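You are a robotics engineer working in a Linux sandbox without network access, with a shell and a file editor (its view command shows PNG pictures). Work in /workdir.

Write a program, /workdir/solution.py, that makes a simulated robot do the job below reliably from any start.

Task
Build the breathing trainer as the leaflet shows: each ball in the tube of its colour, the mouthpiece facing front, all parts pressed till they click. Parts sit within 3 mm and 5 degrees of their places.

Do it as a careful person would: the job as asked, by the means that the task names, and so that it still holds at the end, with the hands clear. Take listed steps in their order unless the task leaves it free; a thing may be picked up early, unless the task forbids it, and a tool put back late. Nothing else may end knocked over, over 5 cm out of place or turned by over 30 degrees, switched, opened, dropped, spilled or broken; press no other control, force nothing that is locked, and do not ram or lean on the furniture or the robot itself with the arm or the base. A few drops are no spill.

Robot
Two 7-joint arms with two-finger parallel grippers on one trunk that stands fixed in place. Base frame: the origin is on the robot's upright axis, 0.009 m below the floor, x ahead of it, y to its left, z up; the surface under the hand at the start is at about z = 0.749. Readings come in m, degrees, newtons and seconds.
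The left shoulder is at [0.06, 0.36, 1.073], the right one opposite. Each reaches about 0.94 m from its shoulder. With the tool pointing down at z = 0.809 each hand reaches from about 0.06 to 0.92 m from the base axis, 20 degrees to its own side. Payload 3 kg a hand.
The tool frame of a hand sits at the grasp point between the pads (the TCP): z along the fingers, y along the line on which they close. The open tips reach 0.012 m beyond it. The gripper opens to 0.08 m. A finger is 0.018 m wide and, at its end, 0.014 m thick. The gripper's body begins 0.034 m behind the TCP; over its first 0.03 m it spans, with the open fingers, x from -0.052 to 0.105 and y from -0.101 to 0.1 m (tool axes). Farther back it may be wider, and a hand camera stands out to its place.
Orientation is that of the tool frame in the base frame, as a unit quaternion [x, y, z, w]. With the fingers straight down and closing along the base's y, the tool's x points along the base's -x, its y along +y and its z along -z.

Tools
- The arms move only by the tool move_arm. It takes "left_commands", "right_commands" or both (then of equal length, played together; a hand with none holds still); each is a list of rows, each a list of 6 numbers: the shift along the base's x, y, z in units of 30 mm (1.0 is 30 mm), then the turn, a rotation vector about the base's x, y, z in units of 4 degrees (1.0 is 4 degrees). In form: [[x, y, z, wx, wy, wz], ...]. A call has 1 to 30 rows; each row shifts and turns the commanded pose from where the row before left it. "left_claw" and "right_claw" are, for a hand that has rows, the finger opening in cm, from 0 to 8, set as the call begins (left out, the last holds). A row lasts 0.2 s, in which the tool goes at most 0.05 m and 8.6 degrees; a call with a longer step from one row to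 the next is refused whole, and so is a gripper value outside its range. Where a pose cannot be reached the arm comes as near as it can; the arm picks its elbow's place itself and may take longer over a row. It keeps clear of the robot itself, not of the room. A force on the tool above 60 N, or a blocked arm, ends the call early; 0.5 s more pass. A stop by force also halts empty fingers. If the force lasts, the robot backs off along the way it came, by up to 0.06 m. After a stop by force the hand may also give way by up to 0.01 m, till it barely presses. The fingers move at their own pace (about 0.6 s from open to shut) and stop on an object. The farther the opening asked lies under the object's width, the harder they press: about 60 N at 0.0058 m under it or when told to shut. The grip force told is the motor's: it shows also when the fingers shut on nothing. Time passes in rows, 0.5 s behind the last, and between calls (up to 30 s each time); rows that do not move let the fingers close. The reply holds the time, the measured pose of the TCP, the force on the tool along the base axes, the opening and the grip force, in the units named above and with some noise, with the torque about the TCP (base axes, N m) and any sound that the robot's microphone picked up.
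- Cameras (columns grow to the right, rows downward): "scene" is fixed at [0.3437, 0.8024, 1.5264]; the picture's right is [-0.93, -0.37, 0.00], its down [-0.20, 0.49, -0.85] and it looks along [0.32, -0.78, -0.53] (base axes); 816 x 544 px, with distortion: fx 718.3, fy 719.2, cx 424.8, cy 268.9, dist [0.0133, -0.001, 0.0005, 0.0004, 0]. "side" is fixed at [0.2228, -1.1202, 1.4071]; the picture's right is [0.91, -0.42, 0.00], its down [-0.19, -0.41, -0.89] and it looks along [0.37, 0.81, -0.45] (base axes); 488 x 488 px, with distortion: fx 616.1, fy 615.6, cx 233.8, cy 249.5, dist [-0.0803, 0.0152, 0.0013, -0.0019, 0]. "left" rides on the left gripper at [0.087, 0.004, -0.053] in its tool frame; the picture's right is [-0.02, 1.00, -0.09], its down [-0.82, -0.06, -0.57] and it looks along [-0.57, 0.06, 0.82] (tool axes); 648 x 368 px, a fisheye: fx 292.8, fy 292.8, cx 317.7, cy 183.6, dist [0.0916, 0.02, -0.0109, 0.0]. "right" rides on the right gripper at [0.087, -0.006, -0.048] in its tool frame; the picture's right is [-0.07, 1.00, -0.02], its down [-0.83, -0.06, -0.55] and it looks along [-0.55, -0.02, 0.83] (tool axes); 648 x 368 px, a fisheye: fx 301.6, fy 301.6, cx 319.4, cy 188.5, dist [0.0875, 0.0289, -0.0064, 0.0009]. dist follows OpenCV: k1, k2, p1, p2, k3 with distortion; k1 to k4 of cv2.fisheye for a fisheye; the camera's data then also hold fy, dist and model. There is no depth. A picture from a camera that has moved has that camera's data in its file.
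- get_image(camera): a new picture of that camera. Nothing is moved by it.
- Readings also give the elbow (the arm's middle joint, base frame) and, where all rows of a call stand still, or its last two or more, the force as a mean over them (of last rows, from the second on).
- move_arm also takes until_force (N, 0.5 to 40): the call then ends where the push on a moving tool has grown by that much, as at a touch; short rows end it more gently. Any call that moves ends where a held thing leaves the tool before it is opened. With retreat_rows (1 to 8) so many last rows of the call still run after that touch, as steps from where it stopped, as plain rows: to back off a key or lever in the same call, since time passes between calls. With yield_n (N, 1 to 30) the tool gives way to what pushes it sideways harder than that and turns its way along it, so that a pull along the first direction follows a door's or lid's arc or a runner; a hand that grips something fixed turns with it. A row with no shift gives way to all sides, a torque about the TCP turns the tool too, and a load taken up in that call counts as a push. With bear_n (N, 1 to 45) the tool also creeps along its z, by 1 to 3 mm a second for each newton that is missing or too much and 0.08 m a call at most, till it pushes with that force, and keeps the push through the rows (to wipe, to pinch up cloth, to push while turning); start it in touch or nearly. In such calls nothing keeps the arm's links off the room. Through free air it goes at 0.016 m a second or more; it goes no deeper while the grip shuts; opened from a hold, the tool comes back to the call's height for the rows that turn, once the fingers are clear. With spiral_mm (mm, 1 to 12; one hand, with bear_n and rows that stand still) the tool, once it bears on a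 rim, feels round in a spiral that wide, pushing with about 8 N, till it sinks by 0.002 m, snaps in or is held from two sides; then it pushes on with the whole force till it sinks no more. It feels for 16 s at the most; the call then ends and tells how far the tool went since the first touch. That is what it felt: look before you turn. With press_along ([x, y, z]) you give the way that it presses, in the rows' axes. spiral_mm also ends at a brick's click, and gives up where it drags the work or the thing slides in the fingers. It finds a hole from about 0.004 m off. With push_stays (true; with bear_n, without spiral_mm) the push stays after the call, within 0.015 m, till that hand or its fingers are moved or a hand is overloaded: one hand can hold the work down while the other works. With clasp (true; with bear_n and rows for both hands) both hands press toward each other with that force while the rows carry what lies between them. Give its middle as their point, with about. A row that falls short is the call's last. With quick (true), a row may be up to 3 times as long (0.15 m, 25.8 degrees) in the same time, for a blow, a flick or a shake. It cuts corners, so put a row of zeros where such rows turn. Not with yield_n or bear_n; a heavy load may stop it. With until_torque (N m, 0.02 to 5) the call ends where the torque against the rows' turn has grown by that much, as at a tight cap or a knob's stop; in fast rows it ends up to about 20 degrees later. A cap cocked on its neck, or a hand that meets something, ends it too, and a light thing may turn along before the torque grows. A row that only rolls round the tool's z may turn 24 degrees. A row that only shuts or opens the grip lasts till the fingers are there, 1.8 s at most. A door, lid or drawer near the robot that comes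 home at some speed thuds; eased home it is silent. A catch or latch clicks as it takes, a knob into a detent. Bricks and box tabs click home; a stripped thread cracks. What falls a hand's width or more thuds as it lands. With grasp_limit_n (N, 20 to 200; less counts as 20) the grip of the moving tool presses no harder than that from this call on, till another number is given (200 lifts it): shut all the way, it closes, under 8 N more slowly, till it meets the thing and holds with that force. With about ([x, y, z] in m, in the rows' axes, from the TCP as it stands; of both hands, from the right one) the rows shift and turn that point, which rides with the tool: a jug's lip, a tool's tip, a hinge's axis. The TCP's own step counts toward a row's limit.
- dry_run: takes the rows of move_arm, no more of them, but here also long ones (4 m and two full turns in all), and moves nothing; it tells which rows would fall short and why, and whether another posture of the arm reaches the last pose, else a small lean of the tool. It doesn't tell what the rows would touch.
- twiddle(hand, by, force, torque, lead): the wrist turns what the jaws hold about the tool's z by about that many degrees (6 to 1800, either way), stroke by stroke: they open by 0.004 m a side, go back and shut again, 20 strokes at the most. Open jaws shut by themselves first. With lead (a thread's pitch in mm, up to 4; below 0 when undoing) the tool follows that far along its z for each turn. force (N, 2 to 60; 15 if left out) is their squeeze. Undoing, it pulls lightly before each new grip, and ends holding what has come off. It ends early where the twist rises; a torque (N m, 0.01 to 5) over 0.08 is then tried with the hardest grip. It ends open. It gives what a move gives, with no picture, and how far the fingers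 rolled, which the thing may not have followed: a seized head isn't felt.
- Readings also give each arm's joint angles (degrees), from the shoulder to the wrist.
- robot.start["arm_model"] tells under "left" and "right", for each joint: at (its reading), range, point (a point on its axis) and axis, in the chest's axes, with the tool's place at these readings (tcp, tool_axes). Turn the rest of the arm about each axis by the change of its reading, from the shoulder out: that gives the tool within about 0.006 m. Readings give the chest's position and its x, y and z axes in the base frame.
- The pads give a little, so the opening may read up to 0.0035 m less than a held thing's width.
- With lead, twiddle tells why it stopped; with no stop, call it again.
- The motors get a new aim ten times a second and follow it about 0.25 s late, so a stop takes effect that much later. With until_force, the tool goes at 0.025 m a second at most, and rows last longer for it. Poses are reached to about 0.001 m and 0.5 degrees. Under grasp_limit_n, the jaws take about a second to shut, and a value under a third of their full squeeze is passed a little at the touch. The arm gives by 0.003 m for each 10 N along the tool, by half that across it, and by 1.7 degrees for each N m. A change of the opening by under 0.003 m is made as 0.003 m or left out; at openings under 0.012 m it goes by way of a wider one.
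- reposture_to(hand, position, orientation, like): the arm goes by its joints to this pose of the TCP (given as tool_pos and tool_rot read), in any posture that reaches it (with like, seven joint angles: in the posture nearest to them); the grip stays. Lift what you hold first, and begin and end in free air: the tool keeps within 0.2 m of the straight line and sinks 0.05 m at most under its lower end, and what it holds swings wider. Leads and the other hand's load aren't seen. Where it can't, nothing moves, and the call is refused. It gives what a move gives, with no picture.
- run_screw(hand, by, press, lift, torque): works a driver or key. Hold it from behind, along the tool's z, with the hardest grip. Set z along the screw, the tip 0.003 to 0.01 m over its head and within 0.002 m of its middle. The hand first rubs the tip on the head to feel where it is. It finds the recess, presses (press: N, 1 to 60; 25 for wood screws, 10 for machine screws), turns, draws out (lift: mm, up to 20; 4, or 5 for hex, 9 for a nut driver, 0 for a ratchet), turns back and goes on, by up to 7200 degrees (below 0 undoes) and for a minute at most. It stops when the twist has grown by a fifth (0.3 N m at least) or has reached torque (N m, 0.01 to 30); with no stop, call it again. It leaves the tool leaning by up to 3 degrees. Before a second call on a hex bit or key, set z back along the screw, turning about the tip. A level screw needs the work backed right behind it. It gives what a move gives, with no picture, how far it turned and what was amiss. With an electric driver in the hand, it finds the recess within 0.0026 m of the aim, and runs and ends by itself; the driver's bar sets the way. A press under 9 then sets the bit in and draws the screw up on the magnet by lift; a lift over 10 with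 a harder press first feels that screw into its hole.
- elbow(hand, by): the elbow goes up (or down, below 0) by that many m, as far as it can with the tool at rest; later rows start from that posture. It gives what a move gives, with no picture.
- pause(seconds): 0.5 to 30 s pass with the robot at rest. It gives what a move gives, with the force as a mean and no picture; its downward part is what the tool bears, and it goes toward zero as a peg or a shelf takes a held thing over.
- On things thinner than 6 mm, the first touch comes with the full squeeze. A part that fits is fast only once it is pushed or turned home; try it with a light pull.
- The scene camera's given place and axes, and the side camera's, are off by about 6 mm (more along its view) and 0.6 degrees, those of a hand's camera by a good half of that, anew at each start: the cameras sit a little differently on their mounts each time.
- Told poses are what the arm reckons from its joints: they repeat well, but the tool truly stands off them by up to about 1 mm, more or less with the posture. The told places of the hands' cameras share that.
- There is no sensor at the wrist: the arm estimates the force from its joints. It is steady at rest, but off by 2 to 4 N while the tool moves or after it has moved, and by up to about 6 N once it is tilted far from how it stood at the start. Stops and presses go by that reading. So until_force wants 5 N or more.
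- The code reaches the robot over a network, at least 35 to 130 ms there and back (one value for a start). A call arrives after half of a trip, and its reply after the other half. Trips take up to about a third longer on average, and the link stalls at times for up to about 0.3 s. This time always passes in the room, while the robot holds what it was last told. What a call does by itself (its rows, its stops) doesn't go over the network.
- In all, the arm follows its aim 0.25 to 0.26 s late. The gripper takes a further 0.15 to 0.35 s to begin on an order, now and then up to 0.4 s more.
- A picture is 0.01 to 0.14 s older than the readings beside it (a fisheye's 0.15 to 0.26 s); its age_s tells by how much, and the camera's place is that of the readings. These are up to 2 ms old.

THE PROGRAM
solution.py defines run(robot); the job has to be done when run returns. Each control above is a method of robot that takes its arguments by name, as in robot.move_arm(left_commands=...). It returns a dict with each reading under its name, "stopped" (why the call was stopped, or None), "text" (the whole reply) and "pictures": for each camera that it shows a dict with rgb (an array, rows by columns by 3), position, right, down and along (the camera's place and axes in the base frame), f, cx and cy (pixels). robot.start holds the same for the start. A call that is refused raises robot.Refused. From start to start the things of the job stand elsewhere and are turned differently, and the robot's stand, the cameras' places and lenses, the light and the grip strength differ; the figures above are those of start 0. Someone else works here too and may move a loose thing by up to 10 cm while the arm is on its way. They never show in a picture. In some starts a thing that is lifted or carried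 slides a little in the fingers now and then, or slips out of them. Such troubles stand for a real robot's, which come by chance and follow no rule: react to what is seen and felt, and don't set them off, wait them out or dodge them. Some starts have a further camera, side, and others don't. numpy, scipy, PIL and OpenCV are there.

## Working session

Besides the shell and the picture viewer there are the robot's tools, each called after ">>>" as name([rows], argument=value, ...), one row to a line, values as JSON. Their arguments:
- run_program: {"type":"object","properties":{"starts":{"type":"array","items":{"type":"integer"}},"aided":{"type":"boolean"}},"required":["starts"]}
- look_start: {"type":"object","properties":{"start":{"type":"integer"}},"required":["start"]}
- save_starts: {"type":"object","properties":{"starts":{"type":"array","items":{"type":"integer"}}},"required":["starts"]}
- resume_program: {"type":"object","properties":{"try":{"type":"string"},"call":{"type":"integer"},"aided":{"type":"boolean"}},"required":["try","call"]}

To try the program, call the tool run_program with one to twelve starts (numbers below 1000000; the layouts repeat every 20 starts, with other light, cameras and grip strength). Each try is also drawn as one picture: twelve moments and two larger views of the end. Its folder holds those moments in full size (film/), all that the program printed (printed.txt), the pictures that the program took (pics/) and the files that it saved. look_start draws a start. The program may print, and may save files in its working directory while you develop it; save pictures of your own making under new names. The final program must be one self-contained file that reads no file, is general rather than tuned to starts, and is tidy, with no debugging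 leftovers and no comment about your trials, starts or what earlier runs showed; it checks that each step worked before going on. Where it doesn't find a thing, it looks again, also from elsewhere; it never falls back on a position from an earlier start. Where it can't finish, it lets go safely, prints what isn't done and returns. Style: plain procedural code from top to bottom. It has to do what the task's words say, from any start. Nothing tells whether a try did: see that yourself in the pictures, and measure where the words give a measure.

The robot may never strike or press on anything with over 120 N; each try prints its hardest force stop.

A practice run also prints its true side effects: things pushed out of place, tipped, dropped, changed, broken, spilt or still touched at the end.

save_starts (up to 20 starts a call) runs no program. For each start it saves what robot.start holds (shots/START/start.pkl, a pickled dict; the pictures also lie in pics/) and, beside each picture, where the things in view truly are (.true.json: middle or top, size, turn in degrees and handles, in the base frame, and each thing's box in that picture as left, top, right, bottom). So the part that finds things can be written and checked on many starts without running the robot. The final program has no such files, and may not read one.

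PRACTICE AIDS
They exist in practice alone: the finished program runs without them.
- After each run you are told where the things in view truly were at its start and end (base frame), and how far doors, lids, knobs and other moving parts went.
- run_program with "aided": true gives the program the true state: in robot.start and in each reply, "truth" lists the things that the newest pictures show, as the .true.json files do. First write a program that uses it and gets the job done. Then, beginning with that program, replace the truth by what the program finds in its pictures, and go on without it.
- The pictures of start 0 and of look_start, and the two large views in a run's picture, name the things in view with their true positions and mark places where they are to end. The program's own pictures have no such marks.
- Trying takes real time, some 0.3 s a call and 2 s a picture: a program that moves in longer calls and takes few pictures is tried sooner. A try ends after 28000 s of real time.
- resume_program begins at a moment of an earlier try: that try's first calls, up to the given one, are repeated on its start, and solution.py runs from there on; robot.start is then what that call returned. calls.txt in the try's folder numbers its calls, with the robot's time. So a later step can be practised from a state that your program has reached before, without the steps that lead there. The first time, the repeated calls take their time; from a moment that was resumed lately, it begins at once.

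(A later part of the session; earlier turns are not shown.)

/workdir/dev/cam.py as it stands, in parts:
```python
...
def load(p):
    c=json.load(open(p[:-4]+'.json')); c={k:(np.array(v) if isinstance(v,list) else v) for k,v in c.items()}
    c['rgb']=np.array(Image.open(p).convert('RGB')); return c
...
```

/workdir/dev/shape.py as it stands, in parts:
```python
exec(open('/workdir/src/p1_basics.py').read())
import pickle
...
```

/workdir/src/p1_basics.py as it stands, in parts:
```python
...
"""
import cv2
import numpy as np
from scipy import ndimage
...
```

```bash
cd /workdir && cat src/p9*.py dev/harness.py; cat dev/build.sh
```

```text
# ---------------------------------------------------------------- building

# Where fingertips press on a part that sits in its seat (mm), and how far they are open (m).
PRESS_SPOTS = {"tube": ((0, 0, TUBE_LENGTH), 0.014), "top": ((0, -3, 18), 0.03),
               "filter": ((0, 0, FILTER_HEIGHT), 0.0), "mouthpiece": ((0, -2, 36), 0.0)}


def work_places(job):
    """Poses of the base that face the robot in reach of both hands: cost, pose and the parts in the way."""
    skins = {name: thinned(apply(pose, job["models"][name]["skin"]), 0.008)
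             for name, pose in job["poses"].items() if name != "base"}
    skins["clutter"] = job["clutter"][np.abs(job["clutter"][:, 1]) < 0.35]
    poses = [frame(turn(UP, yaw), (x, y, job["bench"]))
             for x, y, yaw in product(np.arange(0.58, 0.75, 0.015), np.arange(-0.15, 0.151, 0.015), (-90, -105, -75))]
    places = []
    for pose in [job["poses"]["base"]] + poses:
        cost = np.sum(((pose[:2, 3] - (0.64, 0.0)) / (0.07, 0.1)) ** 2) + (wrap(heading(pose[:3, 0]) + 90) / 25) ** 2
        cost += 10 * ramp(within_bench(job, apply(pose, job["models"]["base"]["corners"])).min(), 0.0, -0.04)
        blocking = []
        for name, skin in skins.items():
            x, y, _ = unapply(pose, skin).T / job["scale"]
            if ((np.abs(x) < 0.085) & (np.abs(y) < 0.071)).any():
                blocking.append(name)
                cost += 100 if name == "clutter" else 4 if "ball" in name else 1.3
            elif ((np.abs(x) < 0.105) & (np.abs(y + 0.025) < 0.115)).any():
                cost += 0.4
        places.append((cost - 0.7 * (not places), pose, blocking if places else []))
    return sorted(places, key=lambda place: place[0])


def bring_base(job):
    """Makes room and carries the base by its post to where both hands can work on it."""
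    for _ in range(8):
        places = work_places(job)
        least, pose, blocking = places[0]
        if pose is job["poses"]["base"]:
            return
        if blocking and "clutter" not in blocking:
            if any(move_aside(job, name, work_area(job, pose)) for name in blocking):
                continue
        views = locate(job, "base")
        goals = [(cost, pose) for cost, pose, blocking in work_places(job)
                 if not blocking and pose is not job["poses"]["base"]][:12]
        route = plan_route(job, "base", goals, False)
        if not route:
            goals = spare_places(job, "base", job["poses"]["base"], np.zeros((0, 3)))
            route = plan_route(job, "base", goals, False)
        if route:
            pick(job, "base", route, views)
            put_down(job, route["hand"], goals)
            locate(job, "base")
        else:
            make_room(job, "base")


def make_room(job, name):
    """Moves away the nearest loose part that can be moved."""
    skin = thinned(apply(job["poses"][name], job["models"][name]["skin"]), 0.008)
    gaps = {other: gap_to(job, other, skin).min() for other in job["poses"] if other not in [name, "base"] + job["fitted"]}
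    keep_free = np.vstack([work_area(job, job["poses"]["base"]), middle_of(job, name) + circle(0.06, 0)])
    if not any(move_aside(job, other, keep_free) for other in sorted(gaps, key=gaps.get) if gaps[other] < 0.12):
        raise Setback("there is no way to get at the %s" % name)


def release_pose(job, name):
    """Where the hand lets go of a part: in its seat, or for a ball in its tube's mouth."""
    seat, depth = seat_of(job, name)
    return (shifted(seat, (depth - 0.001) * UP), 0.004) if "ball" in name else (seat, depth)


def check_base(job, view):
    """Follows the base in a picture. Tells whether it stands about where it stood."""
    pose, agreed = fit_on_bench(job, "base", job["poses"]["base"], [view], (14, 8, 4, 2))
    if agreed > 0.4:
        set_pose(job, "base", pose)
    return agreed > 0.4


def line_up(job, hand, name):
    """Brings a held part just over its seat, measuring both on the way. Gives the tool pose that seats it."""
    for _ in range(3):
        goal, depth = release_pose(job, name)
        cost, tool = placing(job, hand, [(0.0, goal)])
        if not np.isfinite(cost):
            raise Setback("the %s can't be brought to its seat as it is held" % name)
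        in_front = -0.035 * goal[:3, 1] * (name in ("filter", "mouthpiece"))
        travel(job, hand, overhead(job, hand, shifted(tool, in_front + (depth + 0.035) * UP), 0.0)[0])
        for _ in range(2):
            view = take_picture(job, hand)
            check_hold(job, hand, [view])
            if not check_base(job, view):
                break
            goal, in_hand = release_pose(job, name)[0], job["held"][hand]["pose"]
            if job["models"][name]["round"]:
                rotation = (tool @ in_hand)[:3, :3]
                goal[:3, :3] = swing(rotation[:, 2], UP) @ rotation
            wanted = above_floor(job, name, goal, (goal @ np.linalg.inv(in_hand))[None], opening(job, hand))[0][0]
            if np.abs(wanted - tool)[:3, :3].max() > 0.12 or np.abs(wanted - tool)[:3, 3].max() > 0.012:
                break
            tool = wanted
            steer(job, hand, shifted(tool, (depth + 0.006) * UP), until_force=8)
        else:
            return tool
        if not check_base(job, view):
            steer(job, hand, shifted(tool_pose(job, hand), 0.02 * UP))
            locate(job, "base")
    raise Setback("the %s could not be lined up with its seat" % name)


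def insert(job, hand, name):
    """Pushes a held part into its seat and lets go. Tells whether it clicked."""
    clicks = job["clicks"]
    for _ in range(3):
        tool = line_up(job, hand, name)
        depth = release_pose(job, name)[1]
        move(job, hand, [tool], pace=0.002, until_force=7)
        if "ball" in name:
            let_go(job, hand, 0.009)
            return True
        inside = tool[2, 3] + depth - 0.005
        if tool_pose(job, hand)[2, 3] > inside:
            press(job, hand, 12, inside - 0.001, clicks)
        if tool_pose(job, hand)[2, 3] > inside and job["clicks"] == clicks:
            call(job, "move_arm", **{hand + "_commands": [[0.0] * 6] * 3}, bear_n=15, spiral_mm=4, press_along=[0, 0, -1])
        if tool_pose(job, hand)[2, 3] < inside or job["clicks"] > clicks:
            press(job, hand, HARDEST_PRESS, tool[2, 3] - 0.0035, clicks)
            if job["clicks"] == clicks:
                check_hold(job, hand, [take_picture(job, hand)])
            if job["clicks"] > clicks or job["poses"][name][2, 3] < seat_of(job, name)[0][2, 3] + 0.55 * depth:
                let_go(job, hand)
                return job["clicks"] > clicks
        steer(job, hand, shifted(tool_pose(job, hand), (depth + 0.01) * UP), pace=0.005)
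    raise Setback("the %s does not go into its seat" % name)


def press_home(job, name):
    """Presses a part that stands in its seat with the fingertips. Tells whether it clicked."""
    spot, width = PRESS_SPOTS[job["models"][name]["type"]]
    spot = apply(seat_of(job, name)[0], np.array(spot) * job["scale"] / 1000) + 0.002 * UP
    cost, hand, tool = fingertip_pose(job, [spot], width, obstacles(job, name), range(-40, 41, 10))
    clicks = job["clicks"]
    if np.isfinite(cost):
        if touch(job, hand, tool, width, 0.005):
            press(job, hand, HARDEST_PRESS + 3, tool[2, 3] - 0.007, clicks)
        steer(job, hand, shifted(tool, 0.04 * UP), pace=0.01)
    return job["clicks"] > clicks


def ball_shows(job, name, views):
    """Whether a ball's crown shows over the deck, inside its tube."""
    crown = apply(seat_of(job, name)[0], lathe([(2, 10), (5, 9)]) * job["scale"] / 1000)
    shares = [paint_match(colours_at(job, view, project(job, view, crown[None])), PAINT[name.split()[0]]).mean()
              for view in views]
    return max(shares, default=0.0) > 0.1


def is_seated(job, name, views):
    """Whether pictures show a part in its seat."""
    if "ball" in name:
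        return ball_shows(job, name, views)
    seat, middle = seat_of(job, name)[0], job["models"][name]["middle"]
    spread = (0.003, 0.003, 0.003, 2.0, 2.0, 0.01 if job["models"][name]["round"] else 5.0)
    pose, agreed = fit(job, name, seat, views, frame(position=apply(seat, middle)), spread)
    return agreed > 0.3 and np.linalg.norm(apply(pose, middle) - apply(seat, middle)) < 0.004


def view_trainer(job, name):
    """Pictures of a part's seat from the front."""
    for _ in range(2):
        base = job["poses"]["base"]
        aim = (middle_of(job, name) + apply(base, 0.03 * UP)) / 2
        views = look(job, aim, 2, 0.21, side=-3 * base[:3, 1])
        pose, agreed = fit_on_bench(job, "base", base, views, (14, 8, 4, 2))
        if agreed > 0.45:
            set_pose(job, "base", pose)
            break
        locate(job, "base")
    return views


def fetch(job, name):
    """Gets a part into a hand, by a grasp with which it can be seated. Gives that hand."""
    for attempt in range(5):
        views = locate(job, name)
        route = plan_route(job, name, [(0.0, release_pose(job, name)[0])], "ball" not in name)
        if route:
            pick(job, name, route, views)
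            if route["onward"]:
                hand_over(job, route["hand"], *route["onward"])
            return next(iter(job["held"]))
        if attempt == 2:
            make_room(job, "base")
        elif not move_aside(job, name, work_area(job, job["poses"]["base"])):
            make_room(job, name)
    raise Setback("no grasp brings the %s to its seat" % name)


def fit_part(job, name):
    """Fetches a part, seats it and checks that it is home."""
    clicked = name not in job["fitted"] and insert(job, fetch(job, name), name)
    job["fitted"] = list(dict.fromkeys(job["fitted"] + [name]))
    set_pose(job, "base", job["poses"]["base"])
    views = view_trainer(job, name)
    if not clicked and "ball" not in name:
        clicked = press_home(job, name)
        views = view_trainer(job, name)
    if not is_seated(job, name, views) and (not clicked or "ball" in name):
        job["fitted"].remove(name)
        raise Setback("the %s is not in its seat" % name)
    if not clicked and "ball" not in name:
        print("The %s sits in its place and was pressed hard, but no click was heard." % name)


def persist(job, step, *arguments):
    """Tries a step till it works. Tells whether it did."""
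    for attempt in range(6):
        try:
            if attempt:
                recover(job)
            step(job, *arguments)
            return True
        except (Setback, job["robot"].Refused) as trouble:
            print("Setback: %s." % trouble)
    return False


def clear_hands(job):
    recover(job)
    for hand in HANDS:
        park(job, hand)


def start_job(robot):
    """All that the program knows; the bench's height and the kit's scale are first guesses."""
    job = {"robot": robot, "reading": robot.start, "clicks": 0, "bench": 0.745, "order": COLOURS,
           "shapes": kit_shapes(COLOURS), "poses": {}, "held": {}, "fitted": [], "gains": {}, "lenses": {},
           "clutter": np.zeros((1, 3)), "dice": np.random.default_rng(0),
           "arms": {hand: read_arm(robot.start, hand) for hand in HANDS},
           "mounts": {hand: np.eye(4) for hand in HANDS}}
    for hand in HANDS:
        camera = make_view(job, hand, robot.start["pictures"][hand])["told"]
        job["lenses"][hand] = np.linalg.inv(tool_pose(job, hand)) @ camera
    set_scale(job, 1.0)
    return job


def run(robot):
    job = start_job(robot)
    ready = persist(job, survey)
    if ready:
        persist(job, bring_base)
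    left, middle, right = job["order"]
    to_do = [colour + kind for kind in (" tube", " ball") for colour in (middle, left, right)]
    to_do += ["top", "filter", "mouthpiece"]
    while ready and to_do and persist(job, fit_part, to_do[0]):
        to_do.pop(0)
    persist(job, clear_hands)
    print("Not done: " + ", ".join(to_do) + "." if to_do else "The breathing trainer is built.")


# ======== DEV HARNESS
import pickle,time,traceback
TN={'base':'trainer base','top':'trainer top','filter':'breath filter','mouthpiece':'mouthpiece',**{c+' tube':c+' banded tube' for c in COLOURS},**{c+' ball':c+' ball' for c in COLOURS}}
_S=dict(n=0,TR={},job=None,depth=0,k=0); _F=open('trace.txt','w')
def _log(*a): _F.write(f"{_S['n']:4d} "+' '*_S['depth']+' '.join(str(x) for x in a)+'\n'); _F.flush()
def _mm(v): return '('+' '.join(f'{1000*x:.1f}' for x in v)+')'
def _err(job,name):
    t=_S['TR'].get(TN[name])
    if not t or name not in job['poses']: return ''
    p=job['poses'][name]; s=f"err{_mm(middle_of(job,name)-t['centre'])}"
    if 'ball' not in name: s+=f" tilt {angle_between(p[:3,2],UP):.0f}/{t['tilt']}"
    if not job['models'][name]['round']: s+=f" yaw {heading(p[:3,0]):.0f}/{t['yaw']:.0f}"
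    return s+(f" age{_S['n']-t['n']}" if _S['n']-t['n']>3 else '')
def _dump(job,tag,*extra):
    pickle.dump(({k:v for k,v in job.items() if k not in('robot','shapes','models')},_S['TR'],extra),open(f"d{_S['n']:04d}_{tag.replace(' ','_')}.pkl",'wb'))
_call=call
def call(job,control,**a):
    _S['job']=job; _S['n']+=1; r=_call(job,control,**a)
    for t in r.get('truth',[]) if control=='get_image' else []: _S['TR'][t['name']]=dict(t,n=_S['n'])
    h='left' if 'left_commands' in a else 'right'
    if r.get('heard'): _log('heard',r['heard'],[round(upward_force(job,h)) for h in HANDS])
    if r.get('stopped'): _log('stopped',r['stopped'][11:80],_mm(tool_pose(job,h)[:3,3]))
    if control=='reposture_to' or 'spiral_mm' in a: _log('!!',control,'spiral' if 'spiral_mm' in a else '')
    if control=='dry_run' and 'fall short' in r['text']: _log('dry',r['text'][:200].replace('\n',' '),joint_angles(job,h))
    return r
def _wrap(fn,before=None,after=None):
    f=globals()[fn]
    def g(job,*a,**k):
        t=time.process_time()
        if before: _log(fn,before(job,*a))
        _S['depth']+=1
        try: r=f(job,*a,**k)
        except Exception as e:
            if not hasattr(e,'seen'): e.seen=1; _log('!! EXC in',fn,repr(e)[:200],[x.name for x in traceback.extract_tb(e.__traceback__)][1:6]); _dump(job,'exc')
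            raise
        finally: _S['depth']-=1
        if after: _log(fn,'->',after(job,r,*a),f'[{time.process_time()-t:.0f}s]' if time.process_time()-t>4 else '')
        return r
    globals()[fn]=g
def _tool(T): return f'{_mm(T[:3,3])} lean {lean_of(T):.0f} yaw {yaw_of(T):.0f}'
for _f in('bring_base','recover'): _wrap(_f,lambda job:'')
for _f in('move_aside','make_room','drag','fit_part','hand_over','put_down'): _wrap(_f,lambda job,n,*a:n)
_wrap('pick')
_wrap('survey',None,lambda job,r:(_dump(job,'survey'),f"scale {job['scale']:.3f}/{_S['TR'].get('trainer base',{'size':[0]})['size'][0]/.14:.3f} {job['order']} {_err(job,'base')} missing {[n for n in TN if n not in job['poses']]}")[1])
_wrap('feel_bench',lambda job:round(job['bench'],4),lambda job,r:f"{r} {job['bench']:.4f} {_S['TR'].get('trainer base',{}).get('foot_top_z')}")
_wrap('inspect',None,lambda job,r,n,l:(_dump(job,'inspect '+n,n,r),f"{n} {r[0]:.2f} at {_mm(r[1][:3,3])} tilt {angle_between(r[1][:3,2],UP):.0f} {_err(dict(job,poses={n:r[1]}),n)}")[1])
_wrap('plan_route',None,lambda job,r,n,g,m:(_dump(job,'plan '+n,n,g,m),f"{n} "+(f"{r['cost']:.1f} {r['hand']} handover={bool(r['onward'])} at{_mm(r['grasp'][:3,3])} {_tool(job['poses'][n]@r['grasp'])}" if r else 'NONE'))[1])
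def _hold(job,r,h,v):
    n=job['held'][h]['name']; _dump(job,'hold '+n,n,h,v); return f"{n} {agreement(job,n,job['poses'][n],v):.2f} w{opening(job,h)*1000:.1f} f{job['reading'][h+'_grasp_force']:.0f} {_err(job,n)}"
_wrap('check_hold',None,_hold)
_wrap('check_base',None,lambda job,r,v:f"{r} {agreement(job,'base',job['poses']['base'],[v]):.2f} {_err(job,'base')}")
_wrap('line_up',None,lambda job,r,h,n:h+_tool(r))
_wrap('press',None,lambda job,r,h,l,lo,c:f"limit {l} above lowest {1000*(tool_pose(job,h)[2,3]-lo):.1f} f {upward_force(job,h):.0f}")
_wrap('insert',None,lambda job,r,*a:r)
_wrap('press_home',None,lambda job,r,*a:r)
_wrap('is_seated',None,lambda job,r,n,v:(_dump(job,'seated '+n,n,v),f"{'' if r else '!! '}{n} {r} {agreement(job,n,job['poses'][n],v):.2f} {_err(job,n)}")[1])
_run=run
def run(robot):
    t=time.process_time(); _run(robot); job=_S['job']
    if 'truth' in robot.start:
        call(job,'get_image',camera='scene'); b=_S['TR']['trainer base']; set_scale(job,b['size'][0]/.14)
        set_pose(job,'base',frame(turn(UP,b['yaw']),b['centre'][:2]+[b['foot_top_z'][0]]))
        _log('FINAL',*[n.replace(' ','')[:7]+_err(job,n)[3:] for n in job['fitted']])
    _log('cpu',round(time.process_time()-t))
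#!/bin/bash
# usage: build.sh [extra files]  -> solution.py
cd /workdir; cat src/p*.py "$@" > solution.py; python3 -c "import ast;ast.parse(open('/workdir/solution.py').read())"; wc -l solution.py
```

```bash
cd /workdir && python3 - <<'E'
s=open('src/p1_basics.py').read()
s=s.replace('"""\nimport cv2','"""\nfrom itertools import permutations, product\n\nimport cv2')
open('src/p1_basics.py','w').write(s)
E
cat > dev/lint.py <<'E'
import ast,symtable,builtins,sys,glob
src=''.join(open(f).read() for f in sorted(glob.glob('/workdir/src/p*.py')))
t=symtable.symtable(src,'s','exec')
top={s.get_name() for s in t.get_symbols() if s.is_assigned() or s.is_imported() or s.is_namespace()}
used={s.get_name() for s in t.get_symbols() if s.is_referenced()}
def walk(t):
    for c in t.get_children():
        for s in c.get_symbols():
            if s.is_global() and s.is_referenced():
                used.add(s.get_name())
                if s.get_name() not in top and not hasattr(builtins,s.get_name()): print('UNDEF',s.get_name(),'in',c.get_name())
        walk(c)
walk(t)
for n in used-top-set(dir(builtins)): print('UNDEF top',n)
print('unused:',sorted(top-used-{'run'}))
tree=ast.parse(src)
sig={f.name:f.args for f in tree.body if isinstance(f,ast.FunctionDef)}
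names=[f.name for f in tree.body if isinstance(f,ast.FunctionDef)]
for n in set(names):
    if names.count(n)>1: print('DUP',n)
for n in ast.walk(tree):
    if isinstance(n,ast.Call) and isinstance(n.func,ast.Name) and n.func.id in sig:
        a=sig[n.func.id]
        if any(isinstance(x,ast.Starred) for x in n.args) or a.vararg: continue
        k=len(n.args)+sum(1 for w in n.keywords if w.arg in [x.arg for x in a.args])
        if not len(a.args)-len(a.defaults)<=k<=len(a.args): print('ARGS',n.func.id,n.lineno)
for f in tree.body:
    if isinstance(f,ast.FunctionDef):
        st={x.id for x in ast.walk(f) if isinstance(x,ast.Name) and isinstance(x.ctx,ast.Store)}|{a.arg for a in f.args.args}
        ld={x.id for x in ast.walk(f) if isinstance(x,ast.Name) and isinstance(x.ctx,ast.Load)}
        if st-ld-{'_'}: print('unused local',f.name,st-ld-{'_'})
        sh=st&set(sig)
        if sh: print('shadows',f.name,sh)
print('long lines',[i+1 for i,l in enumerate(src.split('\n')) if len(l)>125])
E
python3 dev/lint.py; dev/build.sh dev/harness.py
```

```text
unused: ['cell_of']
unused local travel {'joints'}
unused local bring_base {'least'}
long lines []
1967 solution.py
```

>>> run_program(starts=[17], aided=true)

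```text
start 17: the program ran to its end; ended at 2205 s after 1540 calls; force stops 0; side effects: none; picture: runs/013_start17/film.png
truly, at the start (base frame, m): trainer base middle [0.713, -0.136, 0.792], turned -112.0 degrees; red ball middle [0.764, -0.377, 0.753], turned 13.0 degrees; yellow ball middle [0.694, -0.314, 0.753], turned -132.0 degrees; green ball middle [0.703, -0.339, 0.756], turned -9.0 degrees; red banded tube middle [0.805, 0.026, 0.787], turned -136.0 degrees; yellow banded tube middle [0.764, 0.1, 0.787], turned -108.0 degrees; green banded tube middle [0.709, 0.016, 0.748], turned -37.0 degrees; trainer top middle [0.509, -0.386, 0.742], turned -80.0 degrees; breath filter middle [0.617, -0.4, 0.758], turned -173.0 degrees; mouthpiece middle [0.57, 0.038, 0.759], turned -121.0 degrees; white dust cap middle [0.589, 0.261, 0.742], turned -64.0 degrees; ball holder middle [0.729, -0.346, 0.739], turned -42.0 degrees; burn gel box middle [0.534, -0.629, 0.748], turned -130.0 degrees; cold pack box middle [0.645, -0.615, 0.75], turned -100.0 degrees; blue dust cap middle [0.663, 0.247, 0.742], turned -46.0 degrees; foil blanket box middle [0.756, -0.624, 0.748], turned -137.0 degrees
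truly, at the end (base frame, m): trainer base middle [0.602, -0.088, 0.792], turned -86.0 degrees; red ball middle [0.764, -0.377, 0.753], turned 13.0 degrees; yellow ball middle [0.694, -0.314, 0.753], turned -132.0 degrees; green ball middle [0.703, -0.339, 0.756], turned -9.0 degrees; red banded tube middle [0.614, -0.043, 0.797], turned 138.0 degrees; yellow banded tube middle [0.616, -0.087, 0.797], turned 89.0 degrees; green banded tube middle [0.619, -0.131, 0.797], turned 104.0 degrees; trainer top middle [0.509, -0.386, 0.742], turned -80.0 degrees; breath filter middle [0.625, -0.473, 0.758], turned 8.0 degrees; mouthpiece middle [0.602, 0.105, 0.759], turned -84.0 degrees; burn gel box middle [0.534, -0.629, 0.748], turned -130.0 degrees; white eye cup middle [0.658, 0.423, 0.755], turned -138.0 degrees; top sign middle [0.631, 0.611, 0.756], turned -111.0 degrees; white dust cap middle [0.589, 0.261, 0.742], turned -64.0 degrees; cold pack box middle [0.645, -0.615, 0.75], turned -100.0 degrees; blue eye cup middle [0.688, 0.349, 0.755], turned -72.0 degrees
truly, parts that move: brown carton left bottom flap turns from 90 (shut) to 0 (open) degrees: 0 at the start, 0 to 0 on the way, 0 at the end; brown carton left wall turns from 90 (shut) to 0 (open) degrees: 2 at the start, 2 to 2 on the way, 2 at the end; brown carton front bottom flap turns from 90 (shut) to 0 (open) degrees: 0 at the start, 0 to 0 on the way, 0 at the end; brown carton back bottom flap turns from 90 (shut) to 0 (open) degrees: 0 at the start, 0 to 0 on the way, 0 at the end; brown carton right bottom flap turns from 90 (shut) to 0 (open) degrees: -0 at the start, -0 to -0 on the way, -0 at the end; brown carton left top flap turns from 90 (shut) to 0 (open) degrees: 0 at the start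, 0 to 0 on the way, 0 at the end; brown carton front top flap turns from 90 (shut) to 0 (open) degrees: 0 at the start, 0 to 0 on the way, 0 at the end
Setback: the filter is no longer where it was.
Setback: there is no way to get at the yellow ball.
Setback: there is no way to get at the yellow ball.
Setback: there is no way to get at the yellow ball.
Setback: there is no way to get at the yellow ball.
Setback: there is no way to get at the yellow ball.
Not done: yellow ball, red ball, green ball, top, filter, mouthpiece.
```

```bash
cd /workdir; cat runs/013_start17/trace.txt | cut -c1-170 | head -190
```

```text
 127  feel_bench 0.7327
 132   stopped row 12 (right hand): the force on the tool changed by as much as was  (587.5 -64.3 744.9)
 133  feel_bench -> True 0.7329 [0.733, 0.851] 
 182 survey -> scale 1.062/1.029 ('red', 'yellow', 'green') err(-0.5 0.3 0.4) tilt 0/0 yaw -112/-112 missing ['top'] [29s]
 182 bring_base 
 192  inspect -> base 0.83 at (712.2 -135.3 731.5) tilt 0 err(-0.8 0.7 0.6) tilt 0/0 yaw -112/-112 
 192  plan_route -> base 2.2 right handover=False at(-0.0 45.9 103.0) (754.8 -152.3 834.5) lean 0 yaw 38 
 206   check_hold -> base 0.86 w12.3 f66 err(-2.1 -0.2 3.6) tilt 1/1 yaw -112/-112 
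 206  put_down right
 211   check_hold -> base 0.82 w12.3 f66 err(-2.5 -0.3 2.9) tilt 0/0 yaw -89/-89 
 215   stopped row 8 (right hand): the force on the tool changed by as much as was a (642.7 -73.6 834.8)
 229  inspect -> base 0.87 at (597.2 -75.5 731.6) tilt 0 err(0.1 0.3 0.7) tilt 0/0 yaw -89/-89 
 229 fit_part yellow tube
 242  inspect -> yellow tube 0.54 at (763.5 99.9 730.8) tilt 0 err(-0.4 -0.1 -0.5) tilt 0/0 
 242  plan_route -> yellow tube 0.0 left handover=False at(0.0 -0.0 97.7) (763.6 99.9 828.5) lean 0 yaw -0 [4s]
 255   check_hold -> yellow tube 0.59 w29.1 f66 err(0.7 -0.2 0.1) tilt 2/0 
 261    check_hold -> yellow tube 0.64 w29.1 f65 err(1.4 0.7 3.8) tilt 3/1 
 261    check_base -> True 0.77 err(1.5 0.8 1.7) tilt 0/0 yaw -89/-89 
 264    check_hold -> yellow tube 0.57 w29.1 f65 err(-1.2 1.0 3.6) tilt 3/2 
 264    check_base -> True 0.77 err(1.4 0.9 2.9) tilt 0/0 yaw -89/-89 
 265   line_up -> left(611.9 -76.0 837.9) lean 5 yaw -170 
 266   stopped row 6 (left hand): the force on the tool changed by as much as was as (612.0 -76.6 852.6)
 272   press -> limit 12 above lowest 5.5 f 3 
 273   stopped row 3 (left hand): it sank and bears again, or is held from two sides (617.0 -77.9 840.3)
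 273   !! move_arm spiral
 282    heard snap [38, 0]
 283   press -> limit 50.0 above lowest -0.0 f 3 
 286  insert -> True 
 298  is_seated -> yellow tube True 0.49 err(-0.5 -0.7 0.7) tilt 0/0 
 298 fit_part red tube
 308  inspect -> red tube 0.47 at (804.3 25.8 731.2) tilt 0 err(-0.6 -0.2 -0.1) tilt 0/0 
 338  inspect -> red tube 0.48 at (804.3 25.9 731.5) tilt 0 err(-0.7 -0.1 0.2) tilt 0/0 
 391  inspect -> red tube 0.49 at (804.8 26.4 731.6) tilt 0 err(-0.2 0.4 0.3) tilt 0/0 
 391  plan_route -> red tube 0.1 left handover=False at(0.0 0.0 97.7) (804.8 26.5 829.2) lean 10 yaw -30 
 408   check_hold -> red tube 0.54 w29.1 f66 err(3.2 -2.8 -2.7) tilt 4/0 
 413    check_hold -> red tube 0.52 w28.8 f65 err(-0.3 0.6 -2.4) tilt 6/4 
 413    check_base -> True 0.67 err(0.1 0.6 1.0) tilt 0/0 yaw -90/-90 
 416    check_hold -> red tube 0.54 w28.8 f65 err(0.1 0.5 -2.4) tilt 1/9 
 416    check_base -> True 0.61 err(0.4 1.1 1.9) tilt 0/0 yaw -90/-90 
 417   line_up -> left(623.2 -24.5 843.2) lean 20 yaw -121 
 418   stopped row 10 (left hand): the force on the tool changed by as much as was a (624.2 -24.7 851.5)
 433   press -> limit 50.0 above lowest 3.9 f 0 
 435   check_hold -> red tube 0.60 w28.8 f65 err(-0.2 -0.6 -1.3) tilt 3/12 
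 438  insert -> False 
 454   stopped row 12 (left hand): the force on the tool changed by as much as was a (613.9 -42.4 865.7)
 461    heard snap [35, 1]
 466   press -> limit 53.0 above lowest 3.8 f 2 
 467  press_home -> True 
 478  is_seated -> red tube True 0.50 err(0.1 0.3 0.6) tilt 0/0 
 478 fit_part green tube
 488  inspect -> green tube 0.62 at (752.7 -17.0 748.1) tilt 90 err(-1.0 0.3 0.1) tilt 90/90 
 488  plan_route -> green tube 3.9 left handover=True at(-0.0 0.0 31.9) (727.1 2.0 748.1) lean 0 yaw -37 [7s]
 501   check_hold -> green tube 0.55 w28.2 f66 err(-2.1 1.4 0.8) tilt 90/90 
 501  hand_over left
 514   check_hold -> green tube 0.46 w28.2 f66 err(0.6 0.2 3.7) tilt 40/40 
 527   check_hold -> green tube 0.65 w30.0 f66 err(-0.0 -2.1 0.2) tilt 40/40 
 532    check_hold -> green tube 0.56 w30.0 f67 err(0.4 -2.3 0.3) tilt 0/0 
 532    check_base -> True 0.73 err(-0.4 1.5 1.8) tilt 0/0 yaw -87/-87 
 535    check_hold -> green tube 0.55 w30.0 f66 err(-0.2 -2.6 1.6) tilt 1/1 
 535    check_base -> True 0.69 err(-0.5 1.4 3.0) tilt 0/0 yaw -87/-87 
 536   line_up -> right(618.5 -128.0 844.3) lean 10 yaw -76 
 544    heard snap [0, 42]
 548   press -> limit 50.0 above lowest 1.7 f 5 
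 551  insert -> True 
 562  is_seated -> green tube True 0.51 err(-0.0 -1.2 0.5) tilt 0/0 
 562 fit_part yellow ball
 573  inspect -> yellow ball 0.92 at (695.0 -314.5 752.5) tilt 0 err(1.0 -0.5 -0.5) 
 573  plan_route -> yellow ball NONE 
 573  move_aside yellow ball
 584   inspect -> yellow ball 0.93 at (694.2 -314.4 752.5) tilt 0 err(0.2 -0.4 -0.5) 
 584   plan_route -> yellow ball NONE 
 584  make_room yellow ball
 584   move_aside green ball
 595    inspect -> green ball 0.88 at (703.3 -339.1 754.8) tilt 0 err(0.3 -0.1 -1.2) 
 595    plan_route -> green ball NONE 
 595   move_aside red ball
 606    inspect -> red ball 0.84 at (764.4 -376.7 752.1) tilt 0 err(0.4 0.3 -0.9) 
 606    plan_route -> red ball NONE 
 606   move_aside filter
 617    inspect -> filter 0.48 at (617.4 -400.2 731.6) tilt 0 err(0.4 -0.2 -0.9) tilt 0/0 
 617    plan_route -> filter 0.1 right handover=False at(0.0 0.0 26.5) (617.4 -400.2 758.1) lean 0 yaw -0 
 630     check_hold -> filter 0.74 w47.7 f65 err(-1.7 0.4 6.0) tilt 0/0 
 630    put_down right
 635     check_hold -> filter 0.75 w47.7 f65 err(0.3 1.6 5.4) tilt 0/0 
 639     stopped row 6 (right hand): the force on the tool changed by as much as was a (637.2 -450.2 758.8)
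 654  inspect -> yellow ball 0.94 at (694.6 -314.5 752.6) tilt 0 err(0.6 -0.5 -0.4) 
 654  plan_route -> yellow ball NONE 
 654  move_aside yellow ball
 665   inspect -> yellow ball 0.95 at (694.7 -314.4 752.8) tilt 0 err(0.7 -0.4 -0.2) 
 665   plan_route -> yellow ball NONE 
 665  make_room yellow ball
 665   move_aside green ball
 676    inspect -> green ball 0.85 at (703.1 -339.3 755.5) tilt 0 err(0.1 -0.3 -0.5) 
 676    plan_route -> green ball NONE 
 676   move_aside red ball
 687    inspect -> red ball 0.84 at (764.1 -376.9 752.4) tilt 0 err(0.1 0.1 -0.6) 
 687    plan_route -> red ball NONE 
 687   move_aside filter
 698    inspect -> filter 0.47 at (636.9 -449.7 731.2) tilt 0 err(-0.1 0.3 -1.3) tilt 0/0 
 729    inspect -> filter 0.47 at (636.7 -449.6 731.4) tilt 0 err(-0.3 0.4 -1.1) tilt 0/0 
 751    inspect -> filter 0.24 at (389.0 -700.3 782.0) tilt 180 err(-248.0 -250.3 -1.4) tilt 180/0 
 819    inspect -> filter 0.30 at (374.6 -605.7 748.0) tilt 68 err(-268.6 -132.9 -0.5) tilt 68/0 
 830    inspect -> filter 0.31 at (736.1 -616.7 770.8) tilt 125 err(111.9 -183.3 -1.7) tilt 125/0 
 898    inspect -> filter 0.30 at (404.9 -583.3 731.5) tilt 0 err(-232.1 -133.3 -1.0) tilt 0/0 
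 908    inspect -> filter 0.31 at (740.7 -644.5 743.4) tilt 65 err(117.7 -176.2 -3.8) tilt 65/0 
 908    plan_route -> filter 0.0 right handover=False at(0.0 0.0 26.5) (636.9 -449.7 757.8) lean 0 yaw 90 
 921     check_hold -> filter 0.72 w48.9 f65 err(-0.1 -1.5 6.0) tilt 1/1 
 921    put_down right
 926     check_hold -> filter 0.74 w48.9 f66 err(-1.6 -0.6 5.6) tilt 0/0 
 930     stopped row 6 (right hand): the force on the tool changed by as much as was a (637.1 -446.8 756.6)
 946  inspect -> yellow ball 0.94 at (694.7 -314.5 752.8) tilt 0 err(0.7 -0.5 -0.2) 
 946  plan_route -> yellow ball NONE 
 946  make_room base
 946   move_aside mouthpiece
 957    inspect -> mouthpiece 0.65 at (577.1 32.9 732.6) tilt 0 err(-0.9 -0.2 0.9) tilt 0/0 yaw -122/-121 
 957    plan_route -> mouthpiece 0.1 left handover=False at(-0.0 -15.7 37.1) (563.8 41.1 769.7) lean 0 yaw -32 
 974     check_hold -> mouthpiece 0.56 w27.6 f66 err(-0.9 0.3 2.3) tilt 1/1 yaw -122/-119 
 974    put_down left
 979     check_hold -> mouthpiece 0.57 w27.6 f66 err(-2.3 -0.9 3.7) tilt 0/2 yaw -87/-84 
 983     stopped row 6 (left hand): the force on the tool changed by as much as was as (595.9 103.5 770.7)
1000  inspect -> yellow ball 0.93 at (694.6 -314.4 752.7) tilt 0 err(0.6 -0.4 -0.3) 
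1000  plan_route -> yellow ball NONE 
1000  move_aside yellow ball
1011   inspect -> yellow ball 0.94 at (694.6 -314.1 752.7) tilt 0 err(0.6 -0.1 -0.3) 
1011   plan_route -> yellow ball NONE 
1011  make_room yellow ball
1011   move_aside green ball
1022    inspect -> green ball 0.87 at (703.1 -339.0 755.3) tilt 0 err(0.1 -0.0 -0.7) 
1022    plan_route -> green ball NONE 
1022   move_aside red ball
1033    inspect -> red ball 0.83 at (764.0 -376.5 752.5) tilt 0 err(0.0 0.5 -0.5) 
1033    plan_route -> red ball NONE 
1033   move_aside filter
1044    inspect -> filter 0.47 at (637.5 -446.8 731.4) tilt 0 err(0.5 0.2 -1.1) tilt 0/0 
1075    inspect -> filter 0.46 at (637.5 -446.7 731.3) tilt 0 err(0.5 0.3 -1.2) tilt 0/0 
1100    inspect -> filter 0.28 at (998.3 154.6 771.5) tilt 130 err(343.4 609.6 -2.7) tilt 130/0 
1155    inspect -> filter 0.48 at (637.4 -446.6 731.7) tilt 0 err(0.4 0.4 -0.8) tilt 0/0 
1155    plan_route -> filter 0.0 right handover=False at(0.0 -0.0 26.5) (637.4 -446.6 758.2) lean 0 yaw 105 
1161     !! EXC in pick Setback('the filter is no longer where it was') ['pick']
1161 recover 
1162 fit_part yellow ball
1174  inspect -> yellow ball 0.94 at (694.7 -314.4 752.7) tilt 0 err(0.7 -0.4 -0.3) 
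1174  plan_route -> yellow ball NONE 
1174  move_aside yellow ball
1185   inspect -> yellow ball 0.95 at (694.8 -314.4 752.9) tilt 0 err(0.8 -0.4 -0.1) 
1185   plan_route -> yellow ball NONE 
1185  make_room yellow ball
1185   move_aside green ball
1196    inspect -> green ball 0.88 at (703.1 -339.1 755.3) tilt 0 err(0.1 -0.1 -0.7) 
1196    plan_route -> green ball NONE 
1196   move_aside red ball
1207    inspect -> red ball 0.84 at (764.0 -376.5 752.7) tilt 0 err(-0.0 0.5 -0.3) 
1207    plan_route -> red ball NONE 
1207   move_aside filter
1229    inspect -> filter 0.47 at (607.1 -524.9 731.6) tilt 0 err(0.1 0.1 -0.9) tilt 0/0 
1260    inspect -> filter 0.47 at (607.0 -524.8 731.4) tilt 0 err(-0.0 0.2 -1.2) tilt 0/0 
1261     dry right hand would fall short: row 18, 20, 22, 23, 24, 25, 26, 27 (row 18: joint 1, 7 at its end (1 is at the shoulder); short by 0.012 m and 1.0 degrees; anot
1263     !! reposture_to 
1284    inspect -> filter 0.60 at (602.2 -519.6 731.8) tilt 0 err(-4.8 5.4 -0.7) tilt 0/0 
1284    plan_route -> filter 0.1 right handover=False at(-0.0 0.0 26.5) (602.2 -519.6 758.3) lean 0 yaw -45 
1297     check_hold -> filter 0.74 w48.6 f66 err(-2.1 1.2 6.4) tilt 0/0 
1297    put_down right
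1302     check_hold -> filter 0.73 w48.6 f66 err(-0.5 1.5 5.3) tilt 0/0 
1306     stopped row 6 (right hand): the force on the tool changed by as much as was a (624.9 -466.4 757.8)
1321  inspect -> yellow ball 0.93 at (694.5 -314.4 752.5) tilt 0 err(0.5 -0.4 -0.5) 
1321  plan_route -> yellow ball NONE 
1321  move_aside yellow ball
1332   inspect -> yellow ball 0.94 at (694.4 -314.3 752.4) tilt 0 err(0.4 -0.3 -0.6) 
1332   plan_route -> yellow ball NONE 
1332  make_room yellow ball
1332   move_aside green ball
1343    inspect -> green ball 0.89 at (702.9 -339.1 754.8) tilt 0 err(-0.1 -0.1 -1.2) 
1343    plan_route -> green ball NONE 
1343   move_aside red ball
1354    inspect -> red ball 0.86 at (764.0 -376.9 751.9) tilt 0 err(-0.0 0.1 -1.1) 
1354    plan_route -> red ball NONE 
1354   !! EXC in make_room Setback('there is no way to get at the yellow ball') ['make_room']
1354 recover 
1355 fit_part yellow ball
1366  inspect -> yellow ball 0.95 at (694.5 -314.5 752.1) tilt 0 err(0.5 -0.5 -0.9) 
1366  plan_route -> yellow ball NONE 
1366  move_aside yellow ball
1377   inspect -> yellow ball 0.93 at (694.3 -314.4 752.3) tilt 0 err(0.3 -0.4 -0.7) 
1377   plan_route -> yellow ball NONE 
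1377  make_room yellow ball
1377   move_aside green ball
1389    inspect -> green ball 0.90 at (703.0 -339.2 755.0) tilt 0 err(-0.0 -0.2 -1.0) 
1389    plan_route -> green ball NONE 
1389   move_aside red ball
1400    inspect -> red ball 0.82 at (763.7 -376.6 751.7) tilt 0 err(-0.3 0.4 -1.3) 
```

View /workdir/runs/013_start17/film.png

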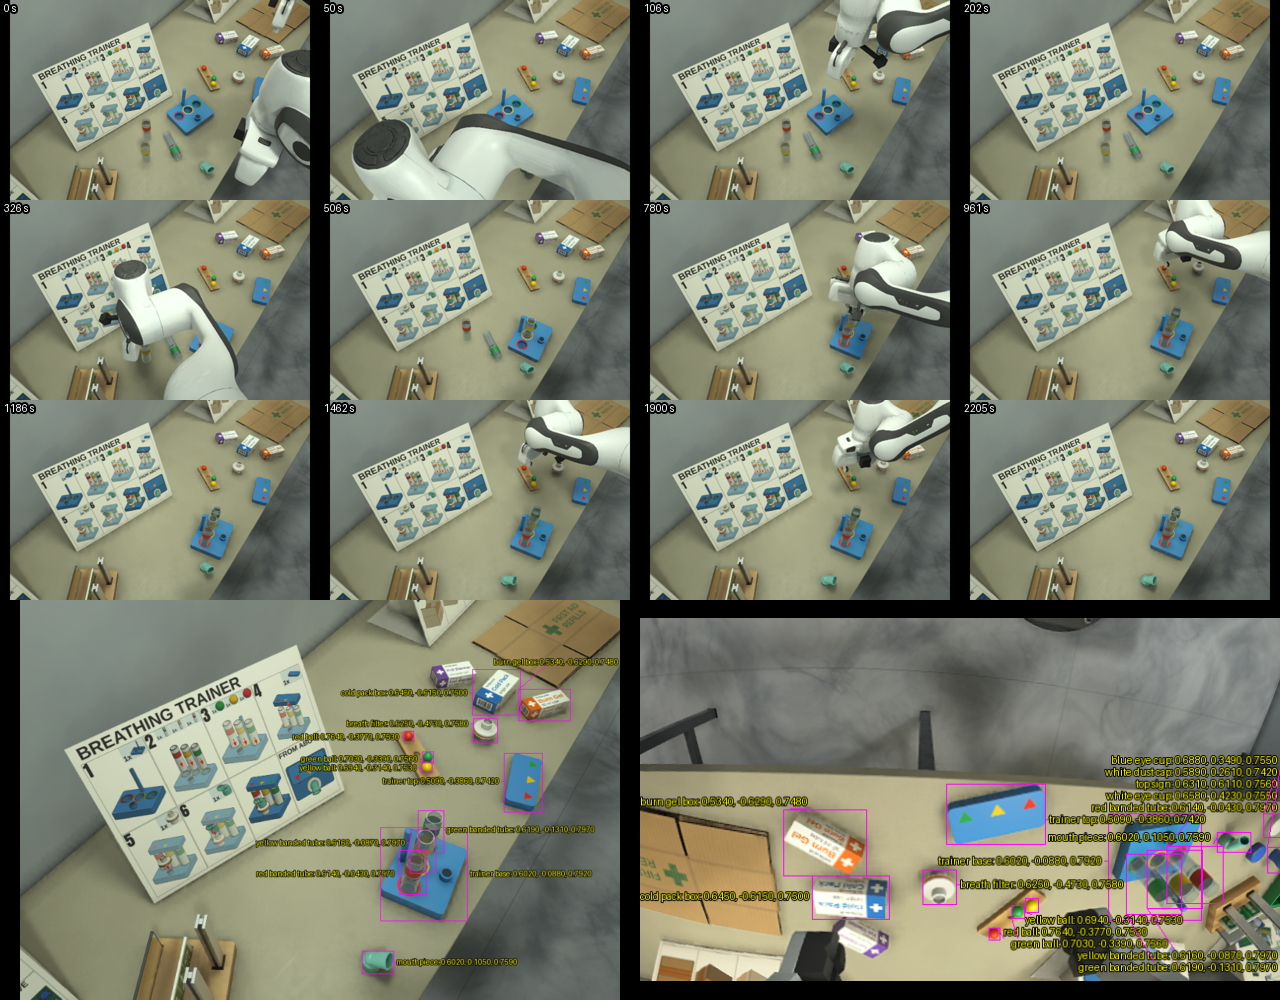

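```bash
cd /workdir && cat dev/off.py; ls runs/013_start17/ | head -30; ls runs/013_start17/pics | head -70 | tr '\n' ' '; du -sh runs/013_start17; df -h /workdir | tail -1; python3 - <<'E'
import pickle,glob
j,TR,ex=pickle.load(open(glob.glob('runs/013_start17/d*_survey.pkl')[0],'rb'))
for k in ('trainer base','trainer top','red banded tube','red ball','breath filter','mouthpiece','ball holder'): print(TR[k])
print(j['bench'],j['scale'],j['mounts'])
E
```

```text
import pickle,time,sys,glob
for f in sorted(glob.glob('/workdir/src/p*.py')): exec(compile(open(f).read(),f,'exec'))
import cam
def offjob(start,pics):
    job=dict(reading=start,clicks=0,arms={h:read_arm(start,h) for h in HANDS},mounts={h:np.eye(4) for h in HANDS},gains={},poses={},bench=0.74,shapes=SH,lenses={})
    set_scale(job,1.0)
    for h in HANDS: job['lenses'][h]=np.linalg.inv(tool_pose(job,h))@make_view(job,h,pics[h])['told']
    return job
SH=kit_shapes(COLOURS)
TN={'base':'trainer base','top':'trainer top','filter':'breath filter','mouthpiece':'mouthpiece',**{c+' tube':c+' banded tube' for c in COLOURS},**{c+' ball':c+' ball' for c in COLOURS}}
def draw(job,view,name,pose,n=260,half=None,txt=''):
    C=camera_pose(job,view); c=dict(view,position=C[:3,3],right=C[:3,0],down=C[:3,1],along=C[:3,2]); m=job['models'][name]
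    im,pr=cam.zoom(c,apply(pose,m['middle']),half or m['radius']*1.15+.004,n,up=C[:3,1] if view['camera'] in HANDS else UP)
    for q in pr(outline(job,view,name,pose)[1]): cv2.circle(im,tuple(int(v*16) for v in q),10,(255,0,255),-1,cv2.LINE_AA,4)
    cv2.putText(im,txt,(2,12),0,.42,(255,255,0),1); return im
def loadlog(s):
    job,groups,cal,TR=pickle.load(open(sorted(glob.glob(f'/workdir/runs/01[012]_start{s}/log.pkl'))[-1],'rb'))
    job['shapes']=SH; set_scale(job,job['scale']); return job,groups,cal,TR
def cloudpic(job,P,res=.0022):
    im=np.zeros((int(.75/res),int(1.45/res),3),np.uint8); P=P[np.argsort(P[:,2])]
    r=((1.15-P[:,0])/res).astype(int); c=((.68-P[:,1])/res).astype(int); ok=(r>=0)&(r<im.shape[0])&(c>=0)&(c<im.shape[1])
    col=cv2.applyColorMap((np.sqrt(np.clip((P[:,2]-job['bench'])/.3,0,1))*255).astype(np.uint8)[None],cv2.COLORMAP_TURBO)[0][:,::-1]
    im[r[ok],c[ok]]=col[ok]; d=cv2.dilate(im,np.ones((2,2))); return np.where(im.any(2,keepdims=True),im,d)
def loadcal(s):
    job,groups,cal,TR,Ps=pickle.load(open(f'/workdir/v/cal{s}.pkl','rb')); job['shapes']=SH; set_scale(job,job['scale']); return job,groups,cal,TR,Ps
LOGS=[0,1,2,3,5,7,9,11,13,14,16]
calls.txt
d0182_survey.pkl
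d0192_inspect_base.pkl
d0192_plan_base.pkl
d0206_hold_base.pkl
d0211_hold_base.pkl
d0229_inspect_base.pkl
d0242_inspect_yellow_tube.pkl
d0242_plan_yellow_tube.pkl
d0255_hold_yellow_tube.pkl
d0261_hold_yellow_tube.pkl
d0264_hold_yellow_tube.pkl
d0298_seated_yellow_tube.pkl
d0308_inspect_red_tube.pkl
d0338_inspect_red_tube.pkl
d0391_inspect_red_tube.pkl
d0391_plan_red_tube.pkl
d0408_hold_red_tube.pkl
d0413_hold_red_tube.pkl
d0416_hold_red_tube.pkl
d0435_hold_red_tube.pkl
d0478_seated_red_tube.pkl
d0488_inspect_green_tube.pkl
d0488_plan_green_tube.pkl
d0501_hold_green_tube.pkl
d0514_hold_green_tube.pkl
d0527_hold_green_tube.pkl
d0532_hold_green_tube.pkl
d0535_hold_green_tube.pkl
d0562_seated_green_tube.pkl
000_left.json 000_left.png 000_right.json 000_right.png 000_scene.json 000_scene.png 000_side.json 000_side.png 010_left.json 010_left.png 016_left.json 016_left.png 021_left.json 021_left.png 027_left.json 027_left.png 033_left.json 033_left.png 038_left.json 038_left.png 044_left.json 044_left.png 050_left.json 050_left.png 055_left.json 055_left.png 061_left.json 061_left.png 067_left.json 067_left.png 073_left.json 073_left.png 083_right.json 083_right.png 088_right.json 088_right.png 094_right.json 094_right.png 1000_right.json 1000_right.png 1006_right.json 1006_right.png 100_right.json 100_right.png 1011_right.json 1011_right.png 1017_right.json 1017_right.png 1027_left.json 1027_left.png 1035_left.json 1035_left.png 1040_left.json 1040_left.png 1055_right.json 1055_right.png 1061_right.json 1061_right.png 1066_right.json 1066_right.png 1072_right.json 1072_right.png 1077_right.json 1077_right.png 107_right.json 107_right.png 1084_right.json 1084_right.png 1089_right.json 1089_right.png 335M	runs/013_start17
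/dev/vda        252G  2.8G   79G   4% /
{'name': 'trainer base', 'centre': [0.713, -0.136, 0.792], 'size': [0.144, 0.115, 0.119], 'yaw': -112.0, 'tilt': 0, 'foot_top_z': [0.733, 0.851], 'n': 182}
{'name': 'trainer top', 'centre': [0.509, -0.386, 0.742], 'size': [0.132, 0.06, 0.019], 'yaw': -80.0, 'tilt': 0, 'foot_top_z': [0.733, 0.751], 'n': 182}
{'name': 'red banded tube', 'centre': [0.805, 0.026, 0.787], 'size': [0.03, 0.03, 0.108], 'yaw': -136.0, 'tilt': 0, 'foot_top_z': [0.733, 0.841], 'n': 182}
{'name': 'red ball', 'centre': [0.764, -0.377, 0.753], 'size': [0.022, 0.022, 0.022], 'yaw': 13.0, 'tilt': 0, 'foot_top_z': [0.742, 0.764], 'n': 182}
{'name': 'breath filter', 'centre': [0.617, -0.4, 0.758], 'size': [0.049, 0.049, 0.049], 'yaw': -173.0, 'tilt': 0, 'foot_top_z': [0.733, 0.782], 'n': 182}
{'name': 'mouthpiece', 'centre': [0.57, 0.038, 0.759], 'size': [0.03, 0.048, 0.053], 'yaw': -121.0, 'tilt': 0, 'foot_top_z': [0.733, 0.786], 'n': 182}
{'name': 'ball holder', 'centre': [0.729, -0.346, 0.739], 'size': [0.14, 0.043, 0.012], 'yaw': -42.0, 'tilt': 0, 'foot_top_z': [0.733, 0.745], 'n': 182}
0.7313751546676612 1.0617281627449933 {'left': array([[ 9.99927974e-01,  1.12757905e-02,  4.11132474e-03,
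        -1.32121204e-03],
       [-1.12935592e-02,  9.99926874e-01,  4.32460354e-03,
        -5.12437629e-04],
       [-4.06226077e-03, -4.37072355e-03,  9.99982197e-01,
        -6.94157604e-03],
       [ 0.00000000e+00,  0.00000000e+00,  0.00000000e+00,
         1.00000000e+00]]), 'right': array([[ 0.99996697,  0.00250524, -0.00773179,  0.00316572],
       [-0.00242771,  0.99994684,  0.01002088,  0.00145396],
       [ 0.00775648, -0.01000178,  0.9999199 , -0.00804843],
       [ 0.        ,  0.        ,  0.        ,  1.        ]])}
```

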